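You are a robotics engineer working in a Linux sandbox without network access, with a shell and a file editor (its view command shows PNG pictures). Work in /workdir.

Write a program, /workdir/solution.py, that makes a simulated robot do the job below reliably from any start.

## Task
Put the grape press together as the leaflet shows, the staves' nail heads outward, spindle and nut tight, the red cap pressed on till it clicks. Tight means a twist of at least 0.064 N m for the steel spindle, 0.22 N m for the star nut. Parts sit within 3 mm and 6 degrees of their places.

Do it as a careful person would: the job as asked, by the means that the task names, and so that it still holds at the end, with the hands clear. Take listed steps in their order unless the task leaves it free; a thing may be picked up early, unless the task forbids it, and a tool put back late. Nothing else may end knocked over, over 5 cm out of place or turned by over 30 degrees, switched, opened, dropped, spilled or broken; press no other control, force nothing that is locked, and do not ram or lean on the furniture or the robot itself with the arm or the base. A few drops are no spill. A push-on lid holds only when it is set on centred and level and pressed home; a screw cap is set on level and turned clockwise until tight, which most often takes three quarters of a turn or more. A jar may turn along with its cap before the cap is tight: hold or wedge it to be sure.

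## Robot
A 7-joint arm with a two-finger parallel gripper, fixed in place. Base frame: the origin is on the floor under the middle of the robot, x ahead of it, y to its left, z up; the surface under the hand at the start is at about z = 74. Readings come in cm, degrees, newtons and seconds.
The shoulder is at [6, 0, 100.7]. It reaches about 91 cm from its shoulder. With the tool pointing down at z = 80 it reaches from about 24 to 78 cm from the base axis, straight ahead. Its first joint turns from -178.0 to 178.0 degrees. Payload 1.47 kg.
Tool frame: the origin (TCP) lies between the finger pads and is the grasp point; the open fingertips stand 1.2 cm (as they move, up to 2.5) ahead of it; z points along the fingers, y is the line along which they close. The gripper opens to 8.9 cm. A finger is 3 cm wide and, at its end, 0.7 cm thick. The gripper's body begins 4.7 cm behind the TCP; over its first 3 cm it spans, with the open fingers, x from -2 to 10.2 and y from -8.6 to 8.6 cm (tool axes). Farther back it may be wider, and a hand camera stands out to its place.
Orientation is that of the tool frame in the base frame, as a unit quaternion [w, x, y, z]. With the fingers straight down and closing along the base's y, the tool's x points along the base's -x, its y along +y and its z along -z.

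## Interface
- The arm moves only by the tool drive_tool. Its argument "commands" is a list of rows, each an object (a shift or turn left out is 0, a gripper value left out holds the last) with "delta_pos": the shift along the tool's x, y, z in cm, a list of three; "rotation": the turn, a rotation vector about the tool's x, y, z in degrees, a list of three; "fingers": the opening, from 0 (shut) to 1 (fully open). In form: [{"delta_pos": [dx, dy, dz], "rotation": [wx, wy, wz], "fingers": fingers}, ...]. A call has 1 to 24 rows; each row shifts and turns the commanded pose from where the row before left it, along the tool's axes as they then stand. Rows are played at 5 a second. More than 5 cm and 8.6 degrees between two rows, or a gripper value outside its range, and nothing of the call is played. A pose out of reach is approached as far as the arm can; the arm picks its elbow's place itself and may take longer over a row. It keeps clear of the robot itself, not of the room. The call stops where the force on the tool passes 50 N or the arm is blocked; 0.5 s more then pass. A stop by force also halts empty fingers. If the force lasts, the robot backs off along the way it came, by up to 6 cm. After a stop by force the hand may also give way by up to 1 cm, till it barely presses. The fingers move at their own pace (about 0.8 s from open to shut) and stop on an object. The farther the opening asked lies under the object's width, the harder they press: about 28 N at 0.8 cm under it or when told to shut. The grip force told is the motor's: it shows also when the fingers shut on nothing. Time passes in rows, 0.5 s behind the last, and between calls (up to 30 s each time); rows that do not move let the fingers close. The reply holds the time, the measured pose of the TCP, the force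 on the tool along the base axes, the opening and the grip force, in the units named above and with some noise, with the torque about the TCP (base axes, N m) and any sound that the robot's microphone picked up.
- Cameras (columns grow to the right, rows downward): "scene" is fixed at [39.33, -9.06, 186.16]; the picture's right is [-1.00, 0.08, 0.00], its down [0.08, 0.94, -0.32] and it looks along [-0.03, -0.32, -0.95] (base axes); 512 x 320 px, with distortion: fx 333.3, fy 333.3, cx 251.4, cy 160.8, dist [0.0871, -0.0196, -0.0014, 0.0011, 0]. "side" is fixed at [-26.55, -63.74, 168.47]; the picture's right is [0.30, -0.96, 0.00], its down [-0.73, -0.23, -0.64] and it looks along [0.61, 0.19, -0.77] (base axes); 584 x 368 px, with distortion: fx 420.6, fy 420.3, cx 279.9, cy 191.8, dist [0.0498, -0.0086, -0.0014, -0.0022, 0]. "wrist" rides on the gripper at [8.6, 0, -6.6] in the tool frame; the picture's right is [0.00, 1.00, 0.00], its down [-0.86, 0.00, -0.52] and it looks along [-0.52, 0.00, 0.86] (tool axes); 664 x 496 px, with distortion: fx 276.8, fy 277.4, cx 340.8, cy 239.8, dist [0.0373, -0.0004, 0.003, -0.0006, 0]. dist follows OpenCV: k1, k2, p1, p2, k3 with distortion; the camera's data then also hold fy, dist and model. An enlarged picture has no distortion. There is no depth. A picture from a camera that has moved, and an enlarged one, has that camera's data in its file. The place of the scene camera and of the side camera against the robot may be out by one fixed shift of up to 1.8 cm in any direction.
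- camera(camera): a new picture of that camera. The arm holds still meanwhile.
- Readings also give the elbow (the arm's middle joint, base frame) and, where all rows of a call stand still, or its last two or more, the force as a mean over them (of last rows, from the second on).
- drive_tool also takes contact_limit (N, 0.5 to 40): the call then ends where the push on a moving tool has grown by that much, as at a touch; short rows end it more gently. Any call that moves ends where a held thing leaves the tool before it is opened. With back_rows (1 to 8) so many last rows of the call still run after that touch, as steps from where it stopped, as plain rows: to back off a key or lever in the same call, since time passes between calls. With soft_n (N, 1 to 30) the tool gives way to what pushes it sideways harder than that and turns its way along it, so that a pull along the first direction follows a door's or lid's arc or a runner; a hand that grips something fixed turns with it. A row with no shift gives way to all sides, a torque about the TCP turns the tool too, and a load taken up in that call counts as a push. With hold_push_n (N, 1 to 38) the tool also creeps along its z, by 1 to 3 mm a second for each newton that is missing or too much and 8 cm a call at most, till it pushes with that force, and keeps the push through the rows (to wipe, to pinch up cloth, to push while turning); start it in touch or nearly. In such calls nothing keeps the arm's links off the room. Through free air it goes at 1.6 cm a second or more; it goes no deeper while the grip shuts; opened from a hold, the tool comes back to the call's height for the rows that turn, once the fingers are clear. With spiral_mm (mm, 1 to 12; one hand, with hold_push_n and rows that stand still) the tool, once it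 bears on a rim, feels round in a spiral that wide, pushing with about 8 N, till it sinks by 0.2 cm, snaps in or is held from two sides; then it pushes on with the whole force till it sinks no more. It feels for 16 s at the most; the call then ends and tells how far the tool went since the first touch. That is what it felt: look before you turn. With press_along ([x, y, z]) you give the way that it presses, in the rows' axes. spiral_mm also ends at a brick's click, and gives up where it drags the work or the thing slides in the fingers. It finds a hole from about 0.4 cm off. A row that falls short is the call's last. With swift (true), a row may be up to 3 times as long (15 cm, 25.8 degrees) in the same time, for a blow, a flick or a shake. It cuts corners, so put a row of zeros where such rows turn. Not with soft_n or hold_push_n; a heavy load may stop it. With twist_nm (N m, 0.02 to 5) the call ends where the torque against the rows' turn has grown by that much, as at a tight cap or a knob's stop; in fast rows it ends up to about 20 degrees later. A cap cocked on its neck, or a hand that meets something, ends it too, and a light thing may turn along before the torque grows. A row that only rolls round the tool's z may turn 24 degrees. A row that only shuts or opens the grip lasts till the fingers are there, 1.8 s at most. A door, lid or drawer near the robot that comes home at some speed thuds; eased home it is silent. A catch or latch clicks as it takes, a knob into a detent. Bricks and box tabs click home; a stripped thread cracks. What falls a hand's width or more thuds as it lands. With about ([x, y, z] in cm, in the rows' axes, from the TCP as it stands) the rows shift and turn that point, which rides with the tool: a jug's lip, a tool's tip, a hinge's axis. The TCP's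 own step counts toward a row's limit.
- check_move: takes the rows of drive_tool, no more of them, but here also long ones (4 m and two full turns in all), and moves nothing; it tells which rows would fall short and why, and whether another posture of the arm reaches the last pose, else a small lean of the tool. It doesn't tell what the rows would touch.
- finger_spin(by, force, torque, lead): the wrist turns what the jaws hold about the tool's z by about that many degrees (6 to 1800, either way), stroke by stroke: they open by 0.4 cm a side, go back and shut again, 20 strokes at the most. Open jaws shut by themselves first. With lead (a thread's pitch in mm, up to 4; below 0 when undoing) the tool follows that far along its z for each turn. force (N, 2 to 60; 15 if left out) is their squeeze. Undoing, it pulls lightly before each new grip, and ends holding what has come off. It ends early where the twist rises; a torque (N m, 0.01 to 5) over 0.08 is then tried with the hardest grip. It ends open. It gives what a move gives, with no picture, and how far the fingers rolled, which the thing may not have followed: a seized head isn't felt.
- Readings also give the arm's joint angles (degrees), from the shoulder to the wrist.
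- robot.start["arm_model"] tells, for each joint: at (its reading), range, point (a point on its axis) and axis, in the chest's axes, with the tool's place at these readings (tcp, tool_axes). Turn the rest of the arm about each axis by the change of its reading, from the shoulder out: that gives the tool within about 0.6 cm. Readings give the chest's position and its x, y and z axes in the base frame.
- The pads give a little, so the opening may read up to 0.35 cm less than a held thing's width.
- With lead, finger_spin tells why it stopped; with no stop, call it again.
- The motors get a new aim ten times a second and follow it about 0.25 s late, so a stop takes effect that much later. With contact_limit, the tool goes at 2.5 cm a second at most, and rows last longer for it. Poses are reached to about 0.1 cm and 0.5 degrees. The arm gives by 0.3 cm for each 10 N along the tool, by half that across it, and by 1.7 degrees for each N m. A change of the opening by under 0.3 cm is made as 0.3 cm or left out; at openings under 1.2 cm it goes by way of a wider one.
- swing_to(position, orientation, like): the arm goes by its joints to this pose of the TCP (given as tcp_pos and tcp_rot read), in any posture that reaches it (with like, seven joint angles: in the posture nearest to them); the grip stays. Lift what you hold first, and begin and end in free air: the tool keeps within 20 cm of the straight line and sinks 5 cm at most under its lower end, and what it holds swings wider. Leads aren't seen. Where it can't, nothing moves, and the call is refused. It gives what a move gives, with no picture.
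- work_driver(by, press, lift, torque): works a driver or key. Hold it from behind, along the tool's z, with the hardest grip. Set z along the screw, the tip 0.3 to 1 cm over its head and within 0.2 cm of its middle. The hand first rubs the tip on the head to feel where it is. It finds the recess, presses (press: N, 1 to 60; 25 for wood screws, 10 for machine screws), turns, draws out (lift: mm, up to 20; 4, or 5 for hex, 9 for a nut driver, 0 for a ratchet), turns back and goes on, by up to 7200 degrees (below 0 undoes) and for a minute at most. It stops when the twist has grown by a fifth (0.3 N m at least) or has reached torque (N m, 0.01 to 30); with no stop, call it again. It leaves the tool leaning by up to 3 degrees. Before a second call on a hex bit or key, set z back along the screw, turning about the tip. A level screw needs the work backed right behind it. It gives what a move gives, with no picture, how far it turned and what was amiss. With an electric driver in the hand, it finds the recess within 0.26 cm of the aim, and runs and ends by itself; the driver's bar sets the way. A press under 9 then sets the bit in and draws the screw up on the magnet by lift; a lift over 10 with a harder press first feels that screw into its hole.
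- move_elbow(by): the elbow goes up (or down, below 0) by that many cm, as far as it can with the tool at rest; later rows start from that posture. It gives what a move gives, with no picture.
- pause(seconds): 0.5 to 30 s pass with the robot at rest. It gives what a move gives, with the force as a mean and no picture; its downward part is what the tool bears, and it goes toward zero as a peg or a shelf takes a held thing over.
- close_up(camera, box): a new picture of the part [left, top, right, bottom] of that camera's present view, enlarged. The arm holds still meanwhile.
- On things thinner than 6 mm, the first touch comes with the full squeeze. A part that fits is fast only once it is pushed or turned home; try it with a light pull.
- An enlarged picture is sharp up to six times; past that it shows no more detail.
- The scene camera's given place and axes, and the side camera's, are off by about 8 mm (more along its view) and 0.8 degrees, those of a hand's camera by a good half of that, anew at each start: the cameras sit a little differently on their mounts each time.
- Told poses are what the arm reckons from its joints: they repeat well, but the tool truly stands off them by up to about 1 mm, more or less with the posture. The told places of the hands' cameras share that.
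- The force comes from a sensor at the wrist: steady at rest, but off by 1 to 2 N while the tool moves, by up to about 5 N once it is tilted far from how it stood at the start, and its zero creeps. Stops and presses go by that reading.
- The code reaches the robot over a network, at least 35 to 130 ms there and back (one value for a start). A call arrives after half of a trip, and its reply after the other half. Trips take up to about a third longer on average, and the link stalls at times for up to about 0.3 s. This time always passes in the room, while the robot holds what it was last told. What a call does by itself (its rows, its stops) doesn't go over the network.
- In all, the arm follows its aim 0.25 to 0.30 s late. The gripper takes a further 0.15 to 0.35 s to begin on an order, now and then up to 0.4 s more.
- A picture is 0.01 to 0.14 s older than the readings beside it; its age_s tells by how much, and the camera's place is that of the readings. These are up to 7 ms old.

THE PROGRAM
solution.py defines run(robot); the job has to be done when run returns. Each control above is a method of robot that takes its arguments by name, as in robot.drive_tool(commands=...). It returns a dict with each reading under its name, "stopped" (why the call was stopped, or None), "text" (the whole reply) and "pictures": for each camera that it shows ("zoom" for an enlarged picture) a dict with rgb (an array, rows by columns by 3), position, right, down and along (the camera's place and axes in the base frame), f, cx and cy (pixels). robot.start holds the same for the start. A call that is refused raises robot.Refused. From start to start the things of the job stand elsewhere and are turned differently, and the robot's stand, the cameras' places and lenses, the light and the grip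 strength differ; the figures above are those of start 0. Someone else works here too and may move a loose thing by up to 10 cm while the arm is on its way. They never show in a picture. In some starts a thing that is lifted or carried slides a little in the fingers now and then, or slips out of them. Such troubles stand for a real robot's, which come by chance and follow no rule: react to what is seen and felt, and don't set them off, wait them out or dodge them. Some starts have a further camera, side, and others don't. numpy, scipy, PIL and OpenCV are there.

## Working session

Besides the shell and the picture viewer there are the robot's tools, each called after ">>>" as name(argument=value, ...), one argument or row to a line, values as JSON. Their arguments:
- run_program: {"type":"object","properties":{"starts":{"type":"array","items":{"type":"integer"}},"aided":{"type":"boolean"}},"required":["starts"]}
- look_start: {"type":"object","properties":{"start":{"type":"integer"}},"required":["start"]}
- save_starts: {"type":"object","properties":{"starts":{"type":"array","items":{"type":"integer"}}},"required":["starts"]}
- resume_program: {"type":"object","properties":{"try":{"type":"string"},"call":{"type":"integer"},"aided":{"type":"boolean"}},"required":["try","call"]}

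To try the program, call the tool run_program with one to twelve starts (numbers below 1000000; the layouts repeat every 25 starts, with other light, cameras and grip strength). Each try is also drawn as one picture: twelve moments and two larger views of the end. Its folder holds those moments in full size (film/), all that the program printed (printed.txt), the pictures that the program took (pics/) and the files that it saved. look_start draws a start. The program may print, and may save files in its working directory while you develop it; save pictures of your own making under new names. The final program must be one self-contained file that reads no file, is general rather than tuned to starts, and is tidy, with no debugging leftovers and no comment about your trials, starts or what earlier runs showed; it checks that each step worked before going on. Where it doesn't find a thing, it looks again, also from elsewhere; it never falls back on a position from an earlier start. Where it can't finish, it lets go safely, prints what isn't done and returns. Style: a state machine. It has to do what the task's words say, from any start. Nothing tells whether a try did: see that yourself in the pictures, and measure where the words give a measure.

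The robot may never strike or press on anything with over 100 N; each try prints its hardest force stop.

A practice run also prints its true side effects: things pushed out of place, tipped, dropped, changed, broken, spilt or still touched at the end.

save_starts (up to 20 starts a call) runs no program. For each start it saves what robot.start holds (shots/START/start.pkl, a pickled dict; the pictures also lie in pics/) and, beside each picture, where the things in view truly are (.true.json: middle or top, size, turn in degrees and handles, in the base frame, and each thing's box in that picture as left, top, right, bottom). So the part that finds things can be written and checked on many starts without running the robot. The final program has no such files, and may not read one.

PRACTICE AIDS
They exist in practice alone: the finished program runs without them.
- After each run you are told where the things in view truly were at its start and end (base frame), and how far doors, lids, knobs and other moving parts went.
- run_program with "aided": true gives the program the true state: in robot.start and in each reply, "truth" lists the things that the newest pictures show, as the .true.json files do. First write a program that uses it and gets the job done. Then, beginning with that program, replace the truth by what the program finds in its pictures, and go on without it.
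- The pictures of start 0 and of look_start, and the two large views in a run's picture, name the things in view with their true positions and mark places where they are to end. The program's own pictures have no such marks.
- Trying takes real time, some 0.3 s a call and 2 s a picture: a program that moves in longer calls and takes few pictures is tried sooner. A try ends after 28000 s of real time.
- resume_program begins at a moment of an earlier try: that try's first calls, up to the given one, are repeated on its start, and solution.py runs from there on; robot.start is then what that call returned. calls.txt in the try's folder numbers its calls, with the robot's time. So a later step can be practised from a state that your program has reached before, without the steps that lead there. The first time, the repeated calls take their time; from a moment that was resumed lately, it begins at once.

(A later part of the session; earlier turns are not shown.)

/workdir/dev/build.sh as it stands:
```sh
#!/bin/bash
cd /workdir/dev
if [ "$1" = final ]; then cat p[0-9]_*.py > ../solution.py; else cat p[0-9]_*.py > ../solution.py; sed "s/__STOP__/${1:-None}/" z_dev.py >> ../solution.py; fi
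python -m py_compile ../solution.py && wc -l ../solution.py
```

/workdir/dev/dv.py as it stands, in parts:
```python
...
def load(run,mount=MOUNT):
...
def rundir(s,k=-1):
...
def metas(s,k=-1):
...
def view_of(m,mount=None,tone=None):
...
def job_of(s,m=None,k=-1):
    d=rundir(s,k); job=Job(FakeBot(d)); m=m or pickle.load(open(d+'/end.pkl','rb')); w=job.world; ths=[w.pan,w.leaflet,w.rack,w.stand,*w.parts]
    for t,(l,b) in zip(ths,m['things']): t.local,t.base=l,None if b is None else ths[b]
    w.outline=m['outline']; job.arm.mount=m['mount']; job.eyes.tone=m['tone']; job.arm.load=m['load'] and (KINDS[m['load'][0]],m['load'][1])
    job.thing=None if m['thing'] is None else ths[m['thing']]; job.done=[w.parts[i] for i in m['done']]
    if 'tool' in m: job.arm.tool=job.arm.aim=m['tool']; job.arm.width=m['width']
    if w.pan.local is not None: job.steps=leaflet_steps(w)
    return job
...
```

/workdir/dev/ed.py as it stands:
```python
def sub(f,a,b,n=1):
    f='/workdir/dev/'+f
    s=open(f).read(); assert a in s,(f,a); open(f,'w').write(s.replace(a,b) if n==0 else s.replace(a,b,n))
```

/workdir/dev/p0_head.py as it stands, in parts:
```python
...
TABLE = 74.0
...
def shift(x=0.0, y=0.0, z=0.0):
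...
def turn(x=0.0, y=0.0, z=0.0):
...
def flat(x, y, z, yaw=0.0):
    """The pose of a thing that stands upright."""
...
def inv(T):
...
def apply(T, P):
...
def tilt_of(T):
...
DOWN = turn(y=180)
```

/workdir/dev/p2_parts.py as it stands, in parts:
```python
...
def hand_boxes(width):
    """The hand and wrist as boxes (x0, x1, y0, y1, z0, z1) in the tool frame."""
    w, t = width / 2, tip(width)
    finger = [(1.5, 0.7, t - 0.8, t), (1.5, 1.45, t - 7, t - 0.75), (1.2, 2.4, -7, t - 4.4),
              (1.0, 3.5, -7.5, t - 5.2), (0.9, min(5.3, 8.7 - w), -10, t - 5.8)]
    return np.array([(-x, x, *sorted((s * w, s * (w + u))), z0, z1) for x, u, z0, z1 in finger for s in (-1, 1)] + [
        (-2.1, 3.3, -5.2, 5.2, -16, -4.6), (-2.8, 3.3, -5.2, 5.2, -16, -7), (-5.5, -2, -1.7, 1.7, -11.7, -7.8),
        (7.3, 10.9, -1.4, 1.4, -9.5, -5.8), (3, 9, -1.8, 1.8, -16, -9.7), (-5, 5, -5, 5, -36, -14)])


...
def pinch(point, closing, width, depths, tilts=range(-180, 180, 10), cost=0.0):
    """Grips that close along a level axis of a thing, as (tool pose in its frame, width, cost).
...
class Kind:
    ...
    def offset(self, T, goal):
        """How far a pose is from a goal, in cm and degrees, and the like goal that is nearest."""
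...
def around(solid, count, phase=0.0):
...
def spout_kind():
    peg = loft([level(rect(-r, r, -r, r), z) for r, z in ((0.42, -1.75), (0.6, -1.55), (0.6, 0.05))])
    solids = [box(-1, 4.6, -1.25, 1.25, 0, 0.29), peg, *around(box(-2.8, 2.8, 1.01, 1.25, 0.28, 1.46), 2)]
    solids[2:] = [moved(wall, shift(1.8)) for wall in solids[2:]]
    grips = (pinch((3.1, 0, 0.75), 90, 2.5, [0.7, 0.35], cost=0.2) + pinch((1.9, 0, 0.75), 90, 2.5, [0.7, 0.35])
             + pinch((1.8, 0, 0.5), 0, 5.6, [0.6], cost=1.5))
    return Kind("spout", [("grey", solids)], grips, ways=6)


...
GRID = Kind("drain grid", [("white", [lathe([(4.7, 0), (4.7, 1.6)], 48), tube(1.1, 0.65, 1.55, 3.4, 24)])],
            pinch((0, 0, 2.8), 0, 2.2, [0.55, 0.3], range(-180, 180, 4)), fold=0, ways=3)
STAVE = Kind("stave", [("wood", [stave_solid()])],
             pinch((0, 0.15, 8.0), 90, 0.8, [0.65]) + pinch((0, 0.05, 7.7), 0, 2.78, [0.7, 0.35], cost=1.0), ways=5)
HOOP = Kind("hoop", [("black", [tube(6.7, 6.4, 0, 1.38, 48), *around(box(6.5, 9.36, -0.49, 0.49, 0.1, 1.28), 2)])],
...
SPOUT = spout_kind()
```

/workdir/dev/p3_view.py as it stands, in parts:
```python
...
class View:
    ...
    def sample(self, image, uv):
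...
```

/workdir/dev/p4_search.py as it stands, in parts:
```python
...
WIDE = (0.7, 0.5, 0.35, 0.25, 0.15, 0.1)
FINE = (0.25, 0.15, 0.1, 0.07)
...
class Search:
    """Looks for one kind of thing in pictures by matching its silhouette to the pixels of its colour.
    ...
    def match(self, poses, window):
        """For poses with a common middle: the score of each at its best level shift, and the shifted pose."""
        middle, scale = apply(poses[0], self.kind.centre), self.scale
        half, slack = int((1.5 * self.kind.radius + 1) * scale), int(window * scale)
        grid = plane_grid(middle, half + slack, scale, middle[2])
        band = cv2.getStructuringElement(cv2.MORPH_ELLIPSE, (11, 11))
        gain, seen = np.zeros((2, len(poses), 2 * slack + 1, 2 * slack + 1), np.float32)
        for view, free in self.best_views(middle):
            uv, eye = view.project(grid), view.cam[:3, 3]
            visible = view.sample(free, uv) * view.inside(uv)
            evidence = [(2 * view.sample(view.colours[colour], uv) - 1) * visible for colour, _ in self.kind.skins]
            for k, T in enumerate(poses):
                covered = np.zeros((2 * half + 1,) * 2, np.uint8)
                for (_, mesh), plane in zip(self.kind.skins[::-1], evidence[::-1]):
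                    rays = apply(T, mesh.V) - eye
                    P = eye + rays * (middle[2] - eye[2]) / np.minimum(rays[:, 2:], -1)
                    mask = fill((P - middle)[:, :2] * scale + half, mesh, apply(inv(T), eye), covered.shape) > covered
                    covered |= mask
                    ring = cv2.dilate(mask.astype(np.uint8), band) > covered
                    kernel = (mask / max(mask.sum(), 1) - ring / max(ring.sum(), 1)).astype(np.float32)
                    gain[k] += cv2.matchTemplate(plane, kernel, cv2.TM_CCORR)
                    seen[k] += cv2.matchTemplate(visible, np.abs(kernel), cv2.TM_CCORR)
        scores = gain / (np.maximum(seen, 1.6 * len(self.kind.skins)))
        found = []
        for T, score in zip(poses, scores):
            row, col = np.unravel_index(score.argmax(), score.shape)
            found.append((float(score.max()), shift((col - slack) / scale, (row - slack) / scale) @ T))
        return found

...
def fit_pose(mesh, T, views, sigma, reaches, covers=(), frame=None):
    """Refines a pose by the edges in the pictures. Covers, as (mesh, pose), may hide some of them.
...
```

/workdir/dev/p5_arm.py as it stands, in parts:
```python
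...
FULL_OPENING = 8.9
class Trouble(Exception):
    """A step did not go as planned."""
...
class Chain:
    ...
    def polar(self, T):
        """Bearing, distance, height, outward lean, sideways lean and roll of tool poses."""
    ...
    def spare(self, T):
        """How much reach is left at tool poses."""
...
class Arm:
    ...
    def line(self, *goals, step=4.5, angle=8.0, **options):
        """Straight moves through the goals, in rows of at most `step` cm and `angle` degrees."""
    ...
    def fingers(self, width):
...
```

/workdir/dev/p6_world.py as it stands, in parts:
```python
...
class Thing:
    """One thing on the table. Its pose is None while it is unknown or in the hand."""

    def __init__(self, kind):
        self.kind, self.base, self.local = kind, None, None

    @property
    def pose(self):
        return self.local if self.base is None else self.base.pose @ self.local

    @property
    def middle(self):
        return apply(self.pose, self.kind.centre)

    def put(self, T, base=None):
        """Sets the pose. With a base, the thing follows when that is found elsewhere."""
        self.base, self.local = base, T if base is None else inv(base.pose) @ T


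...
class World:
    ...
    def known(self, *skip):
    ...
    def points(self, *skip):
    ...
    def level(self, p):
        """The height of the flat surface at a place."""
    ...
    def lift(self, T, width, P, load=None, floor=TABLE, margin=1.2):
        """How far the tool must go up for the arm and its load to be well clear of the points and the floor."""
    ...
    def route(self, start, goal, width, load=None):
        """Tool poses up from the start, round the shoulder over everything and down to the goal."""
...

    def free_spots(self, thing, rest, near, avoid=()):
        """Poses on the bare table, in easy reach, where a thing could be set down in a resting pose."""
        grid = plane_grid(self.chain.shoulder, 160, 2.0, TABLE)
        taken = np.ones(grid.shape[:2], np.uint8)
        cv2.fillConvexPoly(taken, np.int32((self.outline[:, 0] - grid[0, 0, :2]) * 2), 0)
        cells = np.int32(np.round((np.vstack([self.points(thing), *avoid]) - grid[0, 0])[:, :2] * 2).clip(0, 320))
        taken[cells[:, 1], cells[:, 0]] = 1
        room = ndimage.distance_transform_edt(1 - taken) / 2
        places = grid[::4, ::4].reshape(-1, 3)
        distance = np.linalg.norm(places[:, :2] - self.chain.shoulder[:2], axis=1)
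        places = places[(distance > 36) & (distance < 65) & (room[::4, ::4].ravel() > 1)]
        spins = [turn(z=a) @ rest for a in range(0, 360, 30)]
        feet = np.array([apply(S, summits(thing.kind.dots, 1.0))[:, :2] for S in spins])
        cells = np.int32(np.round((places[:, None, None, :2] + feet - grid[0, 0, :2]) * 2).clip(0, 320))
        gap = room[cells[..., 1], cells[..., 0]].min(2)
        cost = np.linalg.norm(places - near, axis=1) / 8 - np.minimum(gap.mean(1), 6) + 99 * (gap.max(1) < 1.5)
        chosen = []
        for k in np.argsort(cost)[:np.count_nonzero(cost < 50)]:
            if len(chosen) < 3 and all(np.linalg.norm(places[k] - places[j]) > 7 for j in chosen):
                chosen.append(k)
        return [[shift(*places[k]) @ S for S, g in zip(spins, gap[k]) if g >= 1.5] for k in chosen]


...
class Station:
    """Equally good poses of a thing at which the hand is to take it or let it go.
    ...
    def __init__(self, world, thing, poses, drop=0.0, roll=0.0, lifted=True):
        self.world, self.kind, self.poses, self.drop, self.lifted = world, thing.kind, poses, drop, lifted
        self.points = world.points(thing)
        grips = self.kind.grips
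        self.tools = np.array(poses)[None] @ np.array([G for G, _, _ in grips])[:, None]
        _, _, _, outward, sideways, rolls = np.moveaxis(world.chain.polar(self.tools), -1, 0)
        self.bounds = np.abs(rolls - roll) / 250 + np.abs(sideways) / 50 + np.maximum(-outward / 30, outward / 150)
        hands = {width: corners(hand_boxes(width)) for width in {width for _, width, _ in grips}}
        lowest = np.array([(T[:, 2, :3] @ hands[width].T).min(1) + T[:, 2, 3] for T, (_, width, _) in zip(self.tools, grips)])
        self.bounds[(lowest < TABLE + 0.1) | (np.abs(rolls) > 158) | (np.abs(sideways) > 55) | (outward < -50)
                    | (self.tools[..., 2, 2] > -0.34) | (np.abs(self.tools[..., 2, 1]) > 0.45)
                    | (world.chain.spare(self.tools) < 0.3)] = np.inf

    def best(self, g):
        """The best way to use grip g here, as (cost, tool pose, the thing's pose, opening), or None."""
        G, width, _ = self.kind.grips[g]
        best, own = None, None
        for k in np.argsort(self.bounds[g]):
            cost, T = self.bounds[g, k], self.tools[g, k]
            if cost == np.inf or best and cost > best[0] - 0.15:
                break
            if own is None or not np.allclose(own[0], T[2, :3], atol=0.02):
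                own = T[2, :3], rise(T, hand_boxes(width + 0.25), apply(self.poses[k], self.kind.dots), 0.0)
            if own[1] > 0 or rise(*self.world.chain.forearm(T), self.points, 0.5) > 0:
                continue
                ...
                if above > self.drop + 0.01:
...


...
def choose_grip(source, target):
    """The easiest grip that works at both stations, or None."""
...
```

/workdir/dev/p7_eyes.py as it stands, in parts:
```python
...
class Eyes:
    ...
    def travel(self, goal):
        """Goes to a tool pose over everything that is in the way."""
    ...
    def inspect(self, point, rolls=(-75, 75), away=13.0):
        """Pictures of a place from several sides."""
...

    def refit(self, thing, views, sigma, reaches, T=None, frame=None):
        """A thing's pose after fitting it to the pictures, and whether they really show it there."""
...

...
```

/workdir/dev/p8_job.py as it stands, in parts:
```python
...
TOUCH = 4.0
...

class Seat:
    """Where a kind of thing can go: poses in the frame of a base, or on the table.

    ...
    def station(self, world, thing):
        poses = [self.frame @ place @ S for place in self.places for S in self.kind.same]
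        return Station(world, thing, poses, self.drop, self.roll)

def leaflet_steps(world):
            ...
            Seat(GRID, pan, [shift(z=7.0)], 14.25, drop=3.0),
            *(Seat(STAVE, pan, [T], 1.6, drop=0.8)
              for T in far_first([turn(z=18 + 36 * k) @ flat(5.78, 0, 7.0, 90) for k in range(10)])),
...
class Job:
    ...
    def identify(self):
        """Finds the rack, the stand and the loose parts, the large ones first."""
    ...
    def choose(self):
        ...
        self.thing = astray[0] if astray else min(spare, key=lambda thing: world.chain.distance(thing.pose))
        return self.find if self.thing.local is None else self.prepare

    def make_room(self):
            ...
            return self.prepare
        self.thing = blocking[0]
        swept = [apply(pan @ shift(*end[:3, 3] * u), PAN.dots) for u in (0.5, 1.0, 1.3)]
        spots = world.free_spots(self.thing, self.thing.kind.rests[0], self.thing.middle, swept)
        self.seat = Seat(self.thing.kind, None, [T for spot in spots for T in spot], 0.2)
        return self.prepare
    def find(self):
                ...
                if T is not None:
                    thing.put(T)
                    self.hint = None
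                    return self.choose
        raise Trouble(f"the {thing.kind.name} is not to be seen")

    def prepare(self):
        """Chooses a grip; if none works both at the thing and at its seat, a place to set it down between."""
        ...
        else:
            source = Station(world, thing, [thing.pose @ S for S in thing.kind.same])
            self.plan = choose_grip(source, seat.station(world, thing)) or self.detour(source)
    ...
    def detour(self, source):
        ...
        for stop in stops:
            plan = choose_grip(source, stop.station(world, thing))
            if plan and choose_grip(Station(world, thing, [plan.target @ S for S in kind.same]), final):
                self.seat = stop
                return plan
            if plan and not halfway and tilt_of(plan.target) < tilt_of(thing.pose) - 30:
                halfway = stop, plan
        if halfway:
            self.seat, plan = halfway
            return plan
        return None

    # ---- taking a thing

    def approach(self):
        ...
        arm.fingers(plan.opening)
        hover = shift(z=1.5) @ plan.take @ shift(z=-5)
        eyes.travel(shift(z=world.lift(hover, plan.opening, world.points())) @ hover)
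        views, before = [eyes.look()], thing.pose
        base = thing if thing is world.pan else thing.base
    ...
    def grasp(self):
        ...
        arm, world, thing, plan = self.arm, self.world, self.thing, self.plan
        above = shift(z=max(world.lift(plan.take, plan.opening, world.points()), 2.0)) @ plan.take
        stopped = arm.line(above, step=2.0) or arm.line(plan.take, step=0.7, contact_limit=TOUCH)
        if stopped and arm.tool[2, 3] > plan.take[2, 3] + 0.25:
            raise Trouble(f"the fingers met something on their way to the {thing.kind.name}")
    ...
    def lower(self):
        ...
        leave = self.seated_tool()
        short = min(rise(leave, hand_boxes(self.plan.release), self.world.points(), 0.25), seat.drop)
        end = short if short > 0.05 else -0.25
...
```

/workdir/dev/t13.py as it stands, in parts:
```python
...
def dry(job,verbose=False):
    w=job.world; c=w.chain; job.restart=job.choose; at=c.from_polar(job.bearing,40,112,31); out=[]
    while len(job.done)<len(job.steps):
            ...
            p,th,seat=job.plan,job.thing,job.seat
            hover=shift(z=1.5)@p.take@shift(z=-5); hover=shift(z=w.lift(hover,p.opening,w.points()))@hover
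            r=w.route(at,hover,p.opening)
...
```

View /workdir/tmp/m.png

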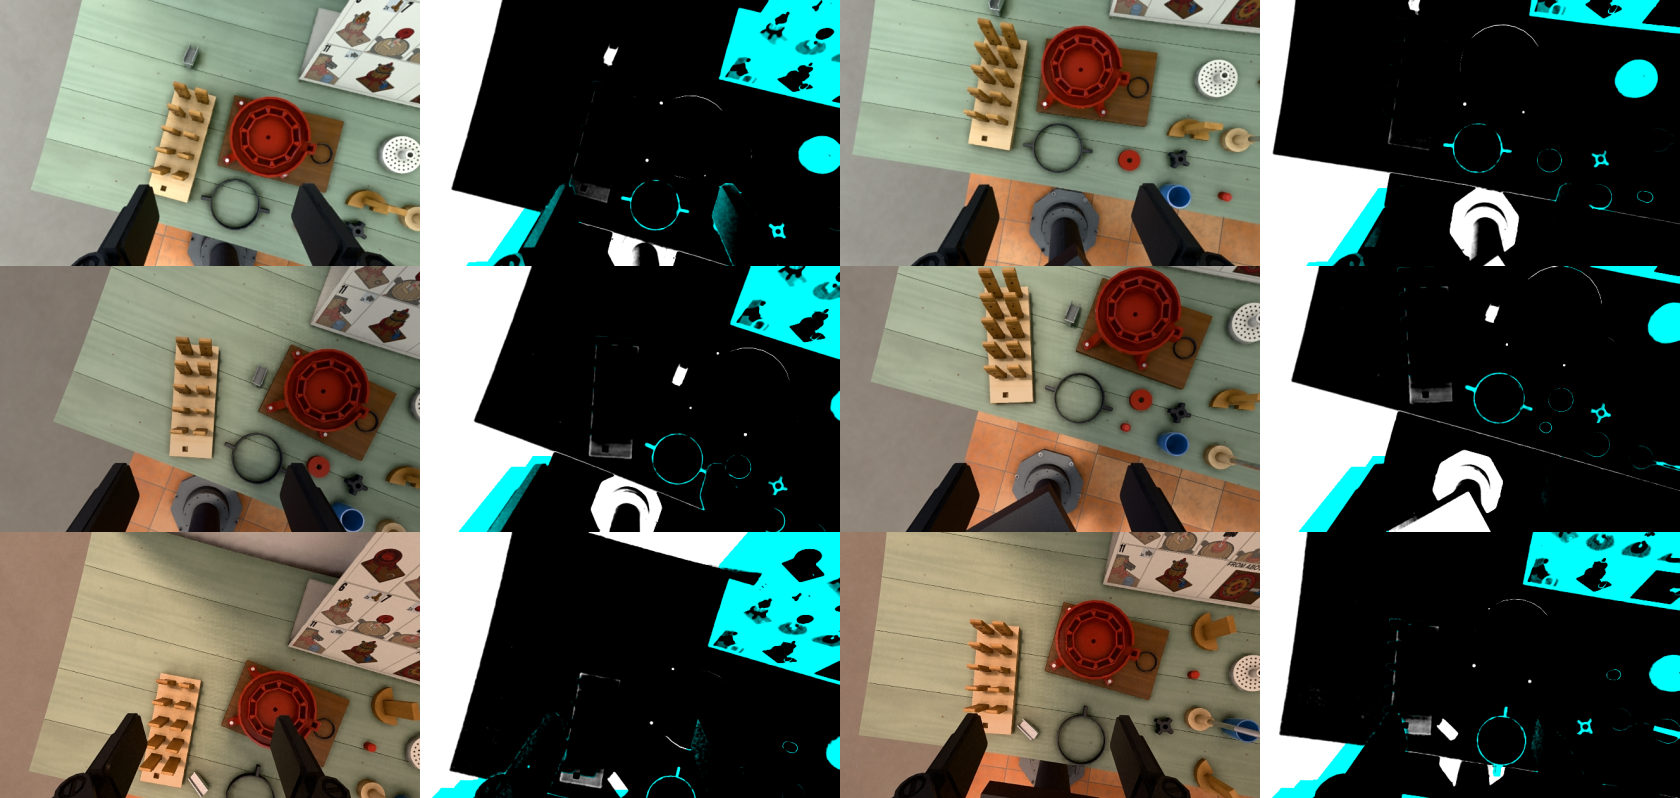

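```bash
cd /workdir/dev; python - <<'E'
from ed import sub
sub('p4_search.py','''[(2 * view.sample(view.colours[colour], uv) - 1) * visible for''','''[view.sample(view.colours[colour], uv) * visible for''')
sub('p4_search.py','''cv2.matchTemplate(visible, np.abs(kernel), cv2.TM_CCORR)''','''cv2.matchTemplate(visible, np.maximum(kernel, 0), cv2.TM_CCORR)''')
sub('p4_search.py','''gain / (np.maximum(seen, 1.6 * len(self.kind.skins)))''','''gain / np.maximum(seen, 0.8 * len(self.kind.skins))''')
sub('p2_parts.py','''(1.0, 3.5, -7.5, t - 5.2), (0.9, min(5.3, 8.7 - w), -10, t - 5.8)]''','''(1.0, 3.5, -7.5, t - 5.2), (0.9, min(5.3, 8.7 - w), -10, t - 5.85)]''')
sub('p2_parts.py','''pinch((0, 0.15, 8.0), 90, 0.8, [0.65]) + pinch((0, 0.05, 7.7), 0, 2.78, [0.7, 0.35], cost=1.0), ways=5)''',
'''pinch((0, 0.15, 8.0), 90, 0.8, [0.45]) + pinch((0, 0.05, 7.7), 0, 2.78, [0.7, 0.35], cost=2.0), ways=5)''')
sub('p2_parts.py','''+ pinch((1.8, 0, 0.5), 0, 5.6, [0.6], cost=1.5))''','''+ pinch((1.8, 0, 0.5), 0, 5.6, [0.6, 0.25, -0.1], cost=1.5))''')
sub('p2_parts.py','''range(-180, 180, 4)), fold=0, ways=3)''','''range(-180, 180, 6)), fold=0, ways=3)''')
sub('p8_job.py','''1.6, drop=0.8)''','''1.6, drop=1.15)''')
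sub('p8_job.py','''self.world.points(), 0.25), seat.drop)''','''self.world.points(), 0.1), seat.drop)''')
sub('p7_eyes.py','''    def refit(self, thing, views''','''    def examine(self, thing):
        """Looks closely at a thing that may lie any way up, or lean on another. Returns its pose, or None."""
        kind, world, (x, y, _) = thing.kind, self.world, thing.middle
        views = self.inspect(thing.middle, (-80, 0, 80), 10)
        return self.settle(thing, views, (x, y, world.level((x, y, TABLE))))

    def settle(self, thing, views, place):
        kind, best = thing.kind, (0.8, None)
        search = Search(kind, views, [(other.kind, other.pose) for other in self.world.known(thing, thing.base)])
        for score, T in search.around(place, kind.rests, 2.0)[:6]:
            covers = self.covers(kind, T, thing)
            T, share = fit_pose(kind.mesh, T, views, (0.6, 0.6, 0.4, 8, 8, 8), (0.9, 0.7) + WIDE + FINE[-1:], covers)
            merit = share + 0.6 * search.match([T], 0)[0][0]
            if merit > best[0]:
                best = merit, T
        return best[1]

    def refit(self, thing, views''')
sub('p6_world.py','''        self.kind, self.base, self.local = kind, None, None
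''','''        self.kind, self.base, self.local, self.doubtful = kind, None, None, kind is SPOUT
''')
sub('p6_world.py','''    """One thing on the table. Its pose is None while it is unknown or in the hand."""''','''    """One thing on the table. Its pose is None while it is unknown or in the hand, and doubtful if it may lie otherwise."""''')
sub('p8_job.py','''        return self.find if self.thing.local is None else self.prepare
''','''        return self.find if self.thing.local is None else self.examine if self.thing.doubtful else self.prepare
''')
sub('p8_job.py','''        self.thing = blocking[0]
''','''        self.thing = blocking[0]
        if self.thing.doubtful:
            return self.examine
''')
sub('p8_job.py','''                    thing.put(T)
                    self.hint = None
''','''                    thing.put(T)
                    thing.doubtful, self.hint = thing in world.parts, None
''')
sub('p8_job.py','''    def prepare(self):''','''    def examine(self):
        """Makes out from near by how a thing lies."""
        thing = self.thing
        self.arm.fingers(FULL_OPENING)
        self.hint = thing.middle
        thing.put(self.eyes.examine(thing))
        thing.doubtful = False
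        return self.find if thing.local is None else self.choose

    def prepare(self):''')
E
cat > t15.py <<'E'
from dv import *
ims=[]
for n in map(int,sys.argv[1:]):
    job=job_of(n); w=job.world; M=metas(n); V=[view_of(M[i],job.arm.mount,job.eyes.tone) for i in (1,2,3,7,8)]
    old=[t.pose for t in w.known()]; ths=w.known()
    for t in ths[2:]: t.put(None)
    job.views=V+[0,0,0]; job.eyes.overview=lambda *a: []; job.identify()
    print(n,[(t.kind.name,None if t.local is None else np.round(t.kind.offset(t.pose,o)[:2],1)) for t,o in zip(ths,old) if t.local is None or t.kind.offset(t.pose,o)[0]>.15],round(tilt_of(w.parts[9].pose)),apply(inv(w.pan.pose),w.parts[9].middle).round())
    m=pickle.load(open(rundir(n)+'/end.pkl','rb')); m['things'][13]=(w.parts[9].local,None); pickle.dump(m,open(rundir(n)+'/end.pkl','wb'))
E
(python t15.py 0 1 3 6 > ../tmp/a.txt &  python t15.py 7 9 10 11; wait; cat ../tmp/a.txt)
(timeout 400 python t13.py q 0 1 3 6 > ../tmp/a.txt &  timeout 400 python t13.py q 7 9 10 11; wait; cat ../tmp/a.txt)
```

```text
7 [] 180 [-10. -27.   1.]
9 [] 23 [-23. -24.   1.]
10 [] 23 [-30. -25.   1.]
11 [] 180 [-22. -16.   3.]
0 [('spout', array([ 31.1, 165.3]))] 23 [-24.  16.   1.]
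1 [('spout', array([ 18.9, 117. ]))] 23 [-14.  -2.   1.]
3 [] 23 [-17. -30.   1.]
6 [] 67 [-31. -22.   1.]
7 54.8 spin grid(35,6|36,-3)[10s] stav stav stav stav stav stav stav stav stav stav hoop(10,1|2,10) TROUBLE there is no way to grip the pressing board pressing board [2s]
0 63.1 spin grid(36,-1|36,-3)[7s] stav stav(5,9|5,-9) stav(-4,-9|6,8) stav stav stav stav stav TROUBLE there is no free way for the arm stave [2s]
1 69.5 hoop> plat> nut> SLIDE 8.8 spin grid(36,3|36,-2) stav stav stav stav stav stav TROUBLE there is no free way for the arm stave [2s]Traceback (most recent call last):
  File "/workdir/dev/t13.py", line 27, in <module>
    job=job_of(n); print(n,round(float(job.world.chain.distance(job.world.pan.pose)),1),' '.join(dry(job,sys.argv[1]=='v')),flush=True)
                                                                                                 ~~~^^^^^^^^^^^^^^^^^^^^^^
  File "/workdir/dev/t13.py", line 9, in dry
    while st.__name__ not in('approach','find','give_up'): st=st()
                                                              ~~^^
  File "/workdir/dev/p8_job.py", line 189, in examine
    self.arm.fingers(FULL_OPENING)
    ~~~~~~~~~~~~~~~~^^^^^^^^^^^^^^
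  File "/workdir/dev/p5_arm.py", line 147, in fingers
    self.read(self.robot.drive_tool(commands=[{"fingers": float(np.clip(width / FULL_OPENING, 0, 1))}]))
              ^^^^^^^^^^^^^^^^^^^^^
AttributeError: 'FakeBot' object has no attribute 'drive_tool'
Traceback (most recent call last):
  File "/workdir/dev/t13.py", line 27, in <module>
    job=job_of(n); print(n,round(float(job.world.chain.distance(job.world.pan.pose)),1),' '.join(dry(job,sys.argv[1]=='v')),flush=True)
                                                                                                 ~~~^^^^^^^^^^^^^^^^^^^^^^
  File "/workdir/dev/t13.py", line 9, in dry
    while st.__name__ not in('approach','find','give_up'): st=st()
                                                              ~~^^
  File "/workdir/dev/p8_job.py", line 189, in examine
    self.arm.fingers(FULL_OPENING)
    ~~~~~~~~~~~~~~~~^^^^^^^^^^^^^^
  File "/workdir/dev/p5_arm.py", line 147, in fingers
    self.read(self.robot.drive_tool(commands=[{"fingers": float(np.clip(width / FULL_OPENING, 0, 1))}]))
              ^^^^^^^^^^^^^^^^^^^^^
AttributeError: 'FakeBot' object has no attribute 'drive_tool'
```

```bash
cd /workdir/dev; sed -i 's/    w=job.world; c=w.chain; job.restart/    job.world.parts[9].doubtful=False; w=job.world; c=w.chain; job.restart/' t13.py; cat > t16.py <<'E'
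from t13 import *
job=job_of(7); w=job.world; c=w.chain
print(dry(job)[-1]); th=job.thing; print(c.polar(th.pose@DOWN).round(), tilt_of(th.pose))
src=Station(w,th,[th.pose]); tg=job.seat.station(w,th)
for nm,S in (('src',src),('tg',tg)):
    ok=[g for g in range(len(th.kind.grips)) if S.best(g)]; print(nm,len(ok),np.isfinite(S.bounds).sum(),[(th.kind.grips[g][1],c.polar(S.best(g)[1]).round()[3:].tolist()) for g in ok[:6]])
job=job_of(0); w=job.world; c=w.chain
print(dry(job)[-1]); p=job.plan; print(p.width,c.polar(p.take).round(),c.polar(p.leave).round(),job.thing.local is None, c.spare(p.take), w.lift(p.take,p.width,w.points(),(STAVE,inv(p.grip))))
E
python t16.py
```

```text
TROUBLE there is no way to grip the pressing board pressing board [2s]
[-57.  48.  74.   0.   0.  83.] 0.002659948477307991
src 144 144 [(3.96, [-50.0, -6.0, -7.0]), (3.96, [-50.0, -6.0, -7.0]), (3.96, [-50.0, -6.0, -7.0]), (3.96, [-40.0, -5.0, -7.0]), (3.96, [-40.0, -5.0, -7.0]), (3.96, [-40.0, -5.0, -7.0])]
tg 12 126 [(3.96, [-10.0, 1.0, 5.0]), (3.96, [-0.0, 0.0, 5.0]), (3.96, [10.0, -1.0, 5.0]), (3.96, [40.0, -3.0, 5.0]), (3.96, [40.0, -3.0, 5.0]), (3.96, [40.0, -3.0, 5.0])]
TROUBLE there is no free way for the arm stave [2s]
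0.8 [-26.  72.  85.   3.   9. 109.] [-43.  59.  91.  -6.   8.  55.] False 0.5624849675579497 10.000000276189914
```

```bash
cd /workdir/dev; python - <<'E'
from ed import sub
sub('p6_world.py','''(np.abs(rolls) > 158)''','''(np.abs(rolls) > 165)''')
sub('p6_world.py','''        self.bounds = np.abs(rolls - roll) / 250 + ''','''        self.bounds = np.abs(rolls - roll) / 250 + np.maximum(np.abs(rolls) - 145, 0) / 20 + ''')
sub('p6_world.py''','''        self.points = world.points(thing)
''','''        self.points, self.ways = world.points(thing), {}
''')
sub('p6_world.py''','''        G, width, _ = self.kind.grips[g]
''','''        if g not in self.ways:
            self.ways[g] = self.try_grip(g)
        return self.ways[g]

    def try_grip(self, g):
        G, width, _ = self.kind.grips[g]
''')
sub('p6_world.py','''    def free_spots(self''','''    def hover(self, T, width):
        """A tool pose a little back from a grip, leaning outward if need be, from which the camera sees the thing."""
        P, pivot = self.points(), flat(*T[:3, 3], self.chain.polar(T)[0])
        for lean in range(0, 41, 8):
            H = shift(z=1.5) @ pivot @ turn(y=-lean) @ inv(pivot) @ T @ shift(z=-5)
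            H = shift(z=self.lift(H, width, P)) @ H
            if self.chain.spare(H) > 0.5:
                return H
        raise Trouble("a place is out of the camera's reach")

    def free_spots(self''')
sub('p8_job.py','''        hover = shift(z=1.5) @ plan.take @ shift(z=-5)
        eyes.travel(shift(z=world.lift(hover, plan.opening, world.points())) @ hover)
''','''        eyes.travel(world.hover(plan.take, plan.opening))
''')
sub('p8_job.py','''        above = shift(z=max(world.lift(plan.take, plan.opening, world.points()), 2.0)) @ plan.take
        stopped = arm.line(above, step=2.0) or arm.line(plan.take, step=0.7, contact_limit=TOUCH)
''','''        self.eyes.travel(shift(z=max(world.lift(plan.take, plan.opening, world.points()), 2.0)) @ plan.take)
        stopped = arm.line(plan.take, step=0.6, contact_limit=TOUCH)
''')
sub('p8_job.py','''            plan = choose_grip(source, stop.station(world, thing))
            if plan and choose_grip(Station(world, thing, [plan.target @ S for S in kind.same]), final):
                self.seat = stop
                return plan
            if plan and not halfway and tilt_of(plan.target) < tilt_of(thing.pose) - 30:
                halfway = stop, plan
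''','''            plan = choose_grip(source, stop.station(world, thing))
            if not plan:
                continue
            if not halfway and tilt_of(plan.target) < tilt_of(thing.pose) - 30:
                halfway = stop, plan
            onward = [T for T in stop.places if choose_grip(Station(world, thing, likes(kind, stop.frame @ T)), final)]
            stop = Seat(kind, stop.base, onward, stop.mouth)
            plan = onward and choose_grip(source, stop.station(world, thing))
            if plan:
                self.seat = stop
                return plan
''')
sub('p8_job.py','''        poses = [self.frame @ place @ S for place in self.places for S in self.kind.same]
''','''        poses = [T for place in self.places for T in likes(self.kind, self.frame @ place)]
''')
sub('p8_job.py','''[thing.pose @ S for S in thing.kind.same]''','''likes(thing.kind, thing.pose)''')
sub('p8_job.py','''class Seat:''','''def likes(kind, T):
    return [T @ S for S in kind.same]


class Seat:''')
sub('t13.py','''hover=shift(z=1.5)@p.take@shift(z=-5); hover=shift(z=w.lift(hover,p.opening,w.points()))@hover''','hover=w.hover(p.take,p.opening); w.route(hover,shift(z=max(w.lift(p.take,p.opening,w.points()),2))@p.take,p.opening)')
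E
(timeout 560 python t13.py q 0 1 3 6 > ../tmp/a.txt &  timeout 560 python t13.py q 7 9 10 11; wait; cat ../tmp/a.txt)
```

```text
7 54.8 spin grid(35,6|36,-3)[8s] stav stav stav stav stav stav stav stav stav stav hoop(10,1|2,10) boar> boar boar plat nut cap cup TROUBLE there is no way to grip the spout spout [1s]
9 59.4 spin grid(28,-22|36,4)[11s] stav stav stav stav stav stav stav stav(6,8|8,6) stav(10,17|-8,18) stav(17,25|8,29) hoop boar boar(3,10|-10,2) plat nut cap cup spou(-15,-17|0,0)
10 67.6 hoop> cap> SLIDE 6.7 spin grid(36,-1|36,-6)[8s] stav stav stav stav stav stav stav(5,9|-9,4) stav(5,9|7,7) stav(13,27|-15,26) stav(19,35|7,39) hoop boar boar plat nut cap cup spou(8,-21|0,0)
11 60.3 spin grid(36,-4|35,-6)[7s] stav stav stav stav stav stav stav stav stav>(10,-1|10,-1) stav stav>(10,-1|10,-1) stav hoop boar boar(27,-13|29,6) plat nut cap cup(10,-1|1,10) spou>(-49,-34|3,-30) TROUBLE there is no way to grip the spout spout [3s]
0 63.1 spin grid(36,-1|36,-3) stav stav(5,9|5,-9) stav(-4,-9|6,8) stav stav stav stav stav stav(3,9|-6,8) stav(12,28|2,30) hoop boar(9,5|10,-1) boar>(30,0|28,-11) boar plat nut cap cup spou>(35,-13|30,22) spou(-11,-7|2,-10)
1 69.5 hoop> plat> nut> SLIDE 8.8 spin grid(36,3|36,-2) stav stav stav stav stav stav stav stav(2,10|7,7) stav>(20,-2|20,-2) stav stav>(20,-3|20,-2) stav hoop boar boar>(38,13|39,-9) boar plat nut cap cup spou>(7,-2|4,6) spou(-12,-19|0,0)
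3 61.3 spin grid(36,6|35,6)[8s] stav stav stav stav stav stav stav stav(6,8|8,6) stav(6,8|-5,9) stav(18,24|6,29) hoop boar boar>(19,6|20,-3) boar plat nut cap cup spou(15,-17|0,0)
6 56.1 spin grid(36,-5|36,-2)[8s] stav stav stav stav stav stav stav stav stav stav hoop boar boar plat nut cap cup TROUBLE there is no way to grip the spout spout [4s]
```

```bash
cd /workdir/dev; ./build.sh
```

```text
1841 ../solution.py
```

>>> run_program(
  starts=[4,1,9],
)

```text
start 4: the program ran to its end; ended at 1216 s after 695 calls; force stops 0; side effects: none; picture: runs/022_start4/film.png
truly, at the start (base frame, cm): press pan middle [57.5, 6.4, 78.3], turned -94.0 degrees; oak stave middle [47.0, 41.0, 79.2], turned -80.0 degrees; oak stave middle [51.9, 41.9, 79.2], turned -80.0 degrees; oak stave middle [56.8, 42.8, 79.2], turned -80.0 degrees; oak stave middle [61.7, 43.7, 79.2], turned -80.0 degrees; oak stave middle [66.7, 44.6, 79.2], turned -80.0 degrees; oak stave middle [47.9, 36.1, 79.2], turned -80.0 degrees; oak stave middle [52.8, 37.0, 79.2], turned -80.0 degrees; oak stave middle [57.7, 37.9, 79.2], turned -80.0 degrees; oak stave middle [62.6, 38.8, 79.2], turned -80.0 degrees; oak stave middle [67.6, 39.7, 79.2], turned -80.0 degrees; drain grid middle [67.6, -23.6, 75.7], turned -87.0 degrees; iron hoop middle [38.2, 17.5, 74.7], turned -86.0 degrees; pressing board middle [54.7, -19.2, 78.0], turned -157.0 degrees; pressing board middle [56.0, -32.8, 78.0], turned -123.0 degrees; thrust plate middle [39.7, -1.6, 74.5], turned -75.0 degrees
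truly, at the end (base frame, cm): press pan middle [57.5, 6.4, 78.3], turned -94.0 degrees; oak stave middle [62.7, 14.4, 85.4], turned 122.0 degrees; oak stave middle [60.0, 16.7, 85.4], turned 158.0 degrees; oak stave middle [56.4, 16.9, 85.4], turned -166.0 degrees; oak stave middle [53.4, 15.0, 85.4], turned -130.0 degrees; oak stave middle [52.0, 11.7, 85.4], turned -94.0 degrees; oak stave middle [63.6, 10.9, 85.4], turned 86.0 degrees; oak stave middle [62.3, 7.6, 85.4], turned 51.0 degrees; oak stave middle [59.3, 5.7, 85.4], turned 15.0 degrees; oak stave middle [55.7, 5.9, 85.4], turned -22.0 degrees; oak stave middle [52.9, 8.2, 85.4], turned -58.0 degrees; drain grid middle [57.8, 11.3, 82.7], turned -39.0 degrees; iron hoop middle [57.7, 11.3, 88.9], turned -94.0 degrees; pressing board middle [60.6, 11.1, 86.6], turned -94.0 degrees; pressing board middle [55.2, 11.4, 86.6], turned 87.0 degrees; thrust plate middle [57.8, 11.3, 91.1], turned -70.0 degrees
Trouble in 'grasp': the fingers missed the hoop
The press is put together.
done 20 t 1216.3 real 1515

start 1: the program ran to its end; ended at 175 s after 98 calls; force stops 0; side effects: none; picture: runs/022_start1/film.png
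truly, at the start (base frame, cm): press pan middle [58.0, 45.8, 78.3], turned -50.0 degrees; oak stave middle [20.7, 54.4, 79.2], turned -27.0 degrees; oak stave middle [23.0, 58.8, 79.2], turned -27.0 degrees; oak stave middle [25.3, 63.2, 79.2], turned -27.0 degrees; oak stave middle [27.6, 67.7, 79.2], turned -27.0 degrees; oak stave middle [29.9, 72.1, 79.2], turned -27.0 degrees; oak stave middle [25.1, 52.1, 79.2], turned -27.0 degrees; oak stave middle [27.4, 56.5, 79.2], turned -27.0 degrees; oak stave middle [29.7, 60.9, 79.2], turned -27.0 degrees; oak stave middle [32.0, 65.4, 79.2], turned -27.0 degrees; oak stave middle [34.3, 69.8, 79.2], turned -27.0 degrees; drain grid middle [81.8, 34.7, 75.7], turned -44.0 degrees; iron hoop middle [35.6, 39.4, 74.7], turned -48.0 degrees; pressing board middle [69.9, 19.9, 78.0], turned -34.0 degrees; pressing board middle [88.3, 19.7, 78.0], turned 31.0 degrees; thrust plate middle [49.7, 31.0, 74.5], turned -53.0 degrees
truly, at the end (base frame, cm): press pan middle [58.0, 45.8, 78.3], turned -50.0 degrees; oak stave middle [20.7, 54.4, 79.2], turned -27.0 degrees; oak stave middle [23.0, 58.8, 79.2], turned -27.0 degrees; oak stave middle [25.3, 63.2, 79.2], turned -27.0 degrees; oak stave middle [27.6, 67.7, 79.2], turned -27.0 degrees; oak stave middle [29.9, 72.1, 79.2], turned -27.0 degrees; oak stave middle [25.1, 52.1, 79.2], turned -27.0 degrees; oak stave middle [27.4, 56.5, 79.2], turned -27.0 degrees; oak stave middle [29.7, 60.9, 79.2], turned -27.0 degrees; oak stave middle [32.0, 65.4, 79.2], turned -27.0 degrees; oak stave middle [34.3, 69.8, 79.2], turned -27.0 degrees; drain grid middle [81.8, 34.7, 75.7], turned -44.0 degrees; iron hoop middle [9.9, 64.1, 74.7], turned -90.0 degrees; pressing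 board middle [69.9, 19.9, 78.0], turned -34.0 degrees; pressing board middle [88.3, 19.7, 78.0], turned 31.0 degrees; thrust plate middle [70.2, 2.3, 74.5], turned -83.0 degrees
Trouble in 'grasp': the fingers met something on their way to the pan
Trouble in 'grasp': the fingers met something on their way to the pan
Trouble in 'grasp': the fingers met something on their way to the pan
Trouble in 'grasp': the fingers met something on their way to the pan
Not done: spindle, drain grid, stave, stave, stave, stave, stave, stave, stave, stave, stave, stave, hoop, pressing board, pressing board, thrust plate, star nut, cap, cup, spout
done 0 t 174.8 real 148

start 9: the program ran to its end; ended at 725 s after 393 calls; force stops 0; side effects: bp board0 is still touched; picture: runs/022_start9/film.png
truly, at the start (base frame, cm): press pan middle [39.5, 47.7, 78.3], turned -44.0 degrees; oak stave middle [8.6, 60.7, 79.2], turned -47.0 degrees; oak stave middle [12.3, 64.1, 79.2], turned -47.0 degrees; oak stave middle [15.9, 67.5, 79.2], turned -47.0 degrees; oak stave middle [19.6, 71.0, 79.2], turned -47.0 degrees; oak stave middle [23.2, 74.4, 79.2], turned -47.0 degrees; oak stave middle [12.0, 57.1, 79.2], turned -47.0 degrees; oak stave middle [15.7, 60.5, 79.2], turned -47.0 degrees; oak stave middle [19.3, 63.9, 79.2], turned -47.0 degrees; oak stave middle [23.0, 67.3, 79.2], turned -47.0 degrees; oak stave middle [26.6, 70.7, 79.2], turned -47.0 degrees; drain grid middle [65.0, 31.1, 75.7], turned -50.0 degrees; iron hoop middle [21.3, 39.0, 74.7], turned -41.0 degrees; pressing board middle [55.7, 25.5, 78.0], turned -41.0 degrees; pressing board middle [75.1, 20.1, 78.0], turned -1.0 degrees; thrust plate middle [35.1, 20.0, 74.5], turned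 166.0 degrees
truly, at the end (base frame, cm): press pan middle [39.5, 47.7, 78.3], turned -44.0 degrees; oak stave middle [36.8, 56.9, 85.4], turned 172.0 degrees; oak stave middle [33.3, 56.3, 85.4], turned -152.0 degrees; oak stave middle [30.8, 53.8, 85.4], turned -116.0 degrees; oak stave middle [30.3, 50.2, 85.4], turned -80.0 degrees; oak stave middle [32.0, 47.0, 85.4], turned -44.0 degrees; oak stave middle [40.1, 55.3, 85.4], turned 135.0 degrees; oak stave middle [41.7, 52.1, 85.4], turned 99.0 degrees; oak stave middle [41.2, 48.6, 85.4], turned 63.0 degrees; oak stave middle [38.7, 46.0, 85.4], turned 27.0 degrees; oak stave middle [35.2, 45.5, 85.4], turned -8.0 degrees; drain grid middle [36.0, 51.1, 82.7], turned 25.0 degrees; iron hoop middle [36.0, 51.3, 88.9], turned -45.0 degrees; pressing board middle [37.8, 53.3, 88.2], turned -45.0 degrees; pressing board middle [75.1, 20.1, 78.0], turned -1.0 degrees; thrust plate middle [35.1, 20.0, 74.5], turned 166.0 degrees
Trouble in 'feel': the pressing board does not go in
Trouble in 'feel': the pressing board does not go in
Trouble in 'feel': the pressing board does not go in
Trouble in 'feel': the pressing board does not go in
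Not done: pressing board, pressing board, thrust plate, star nut, cap, cup, spout
done 13 t 724.9 real 838
```

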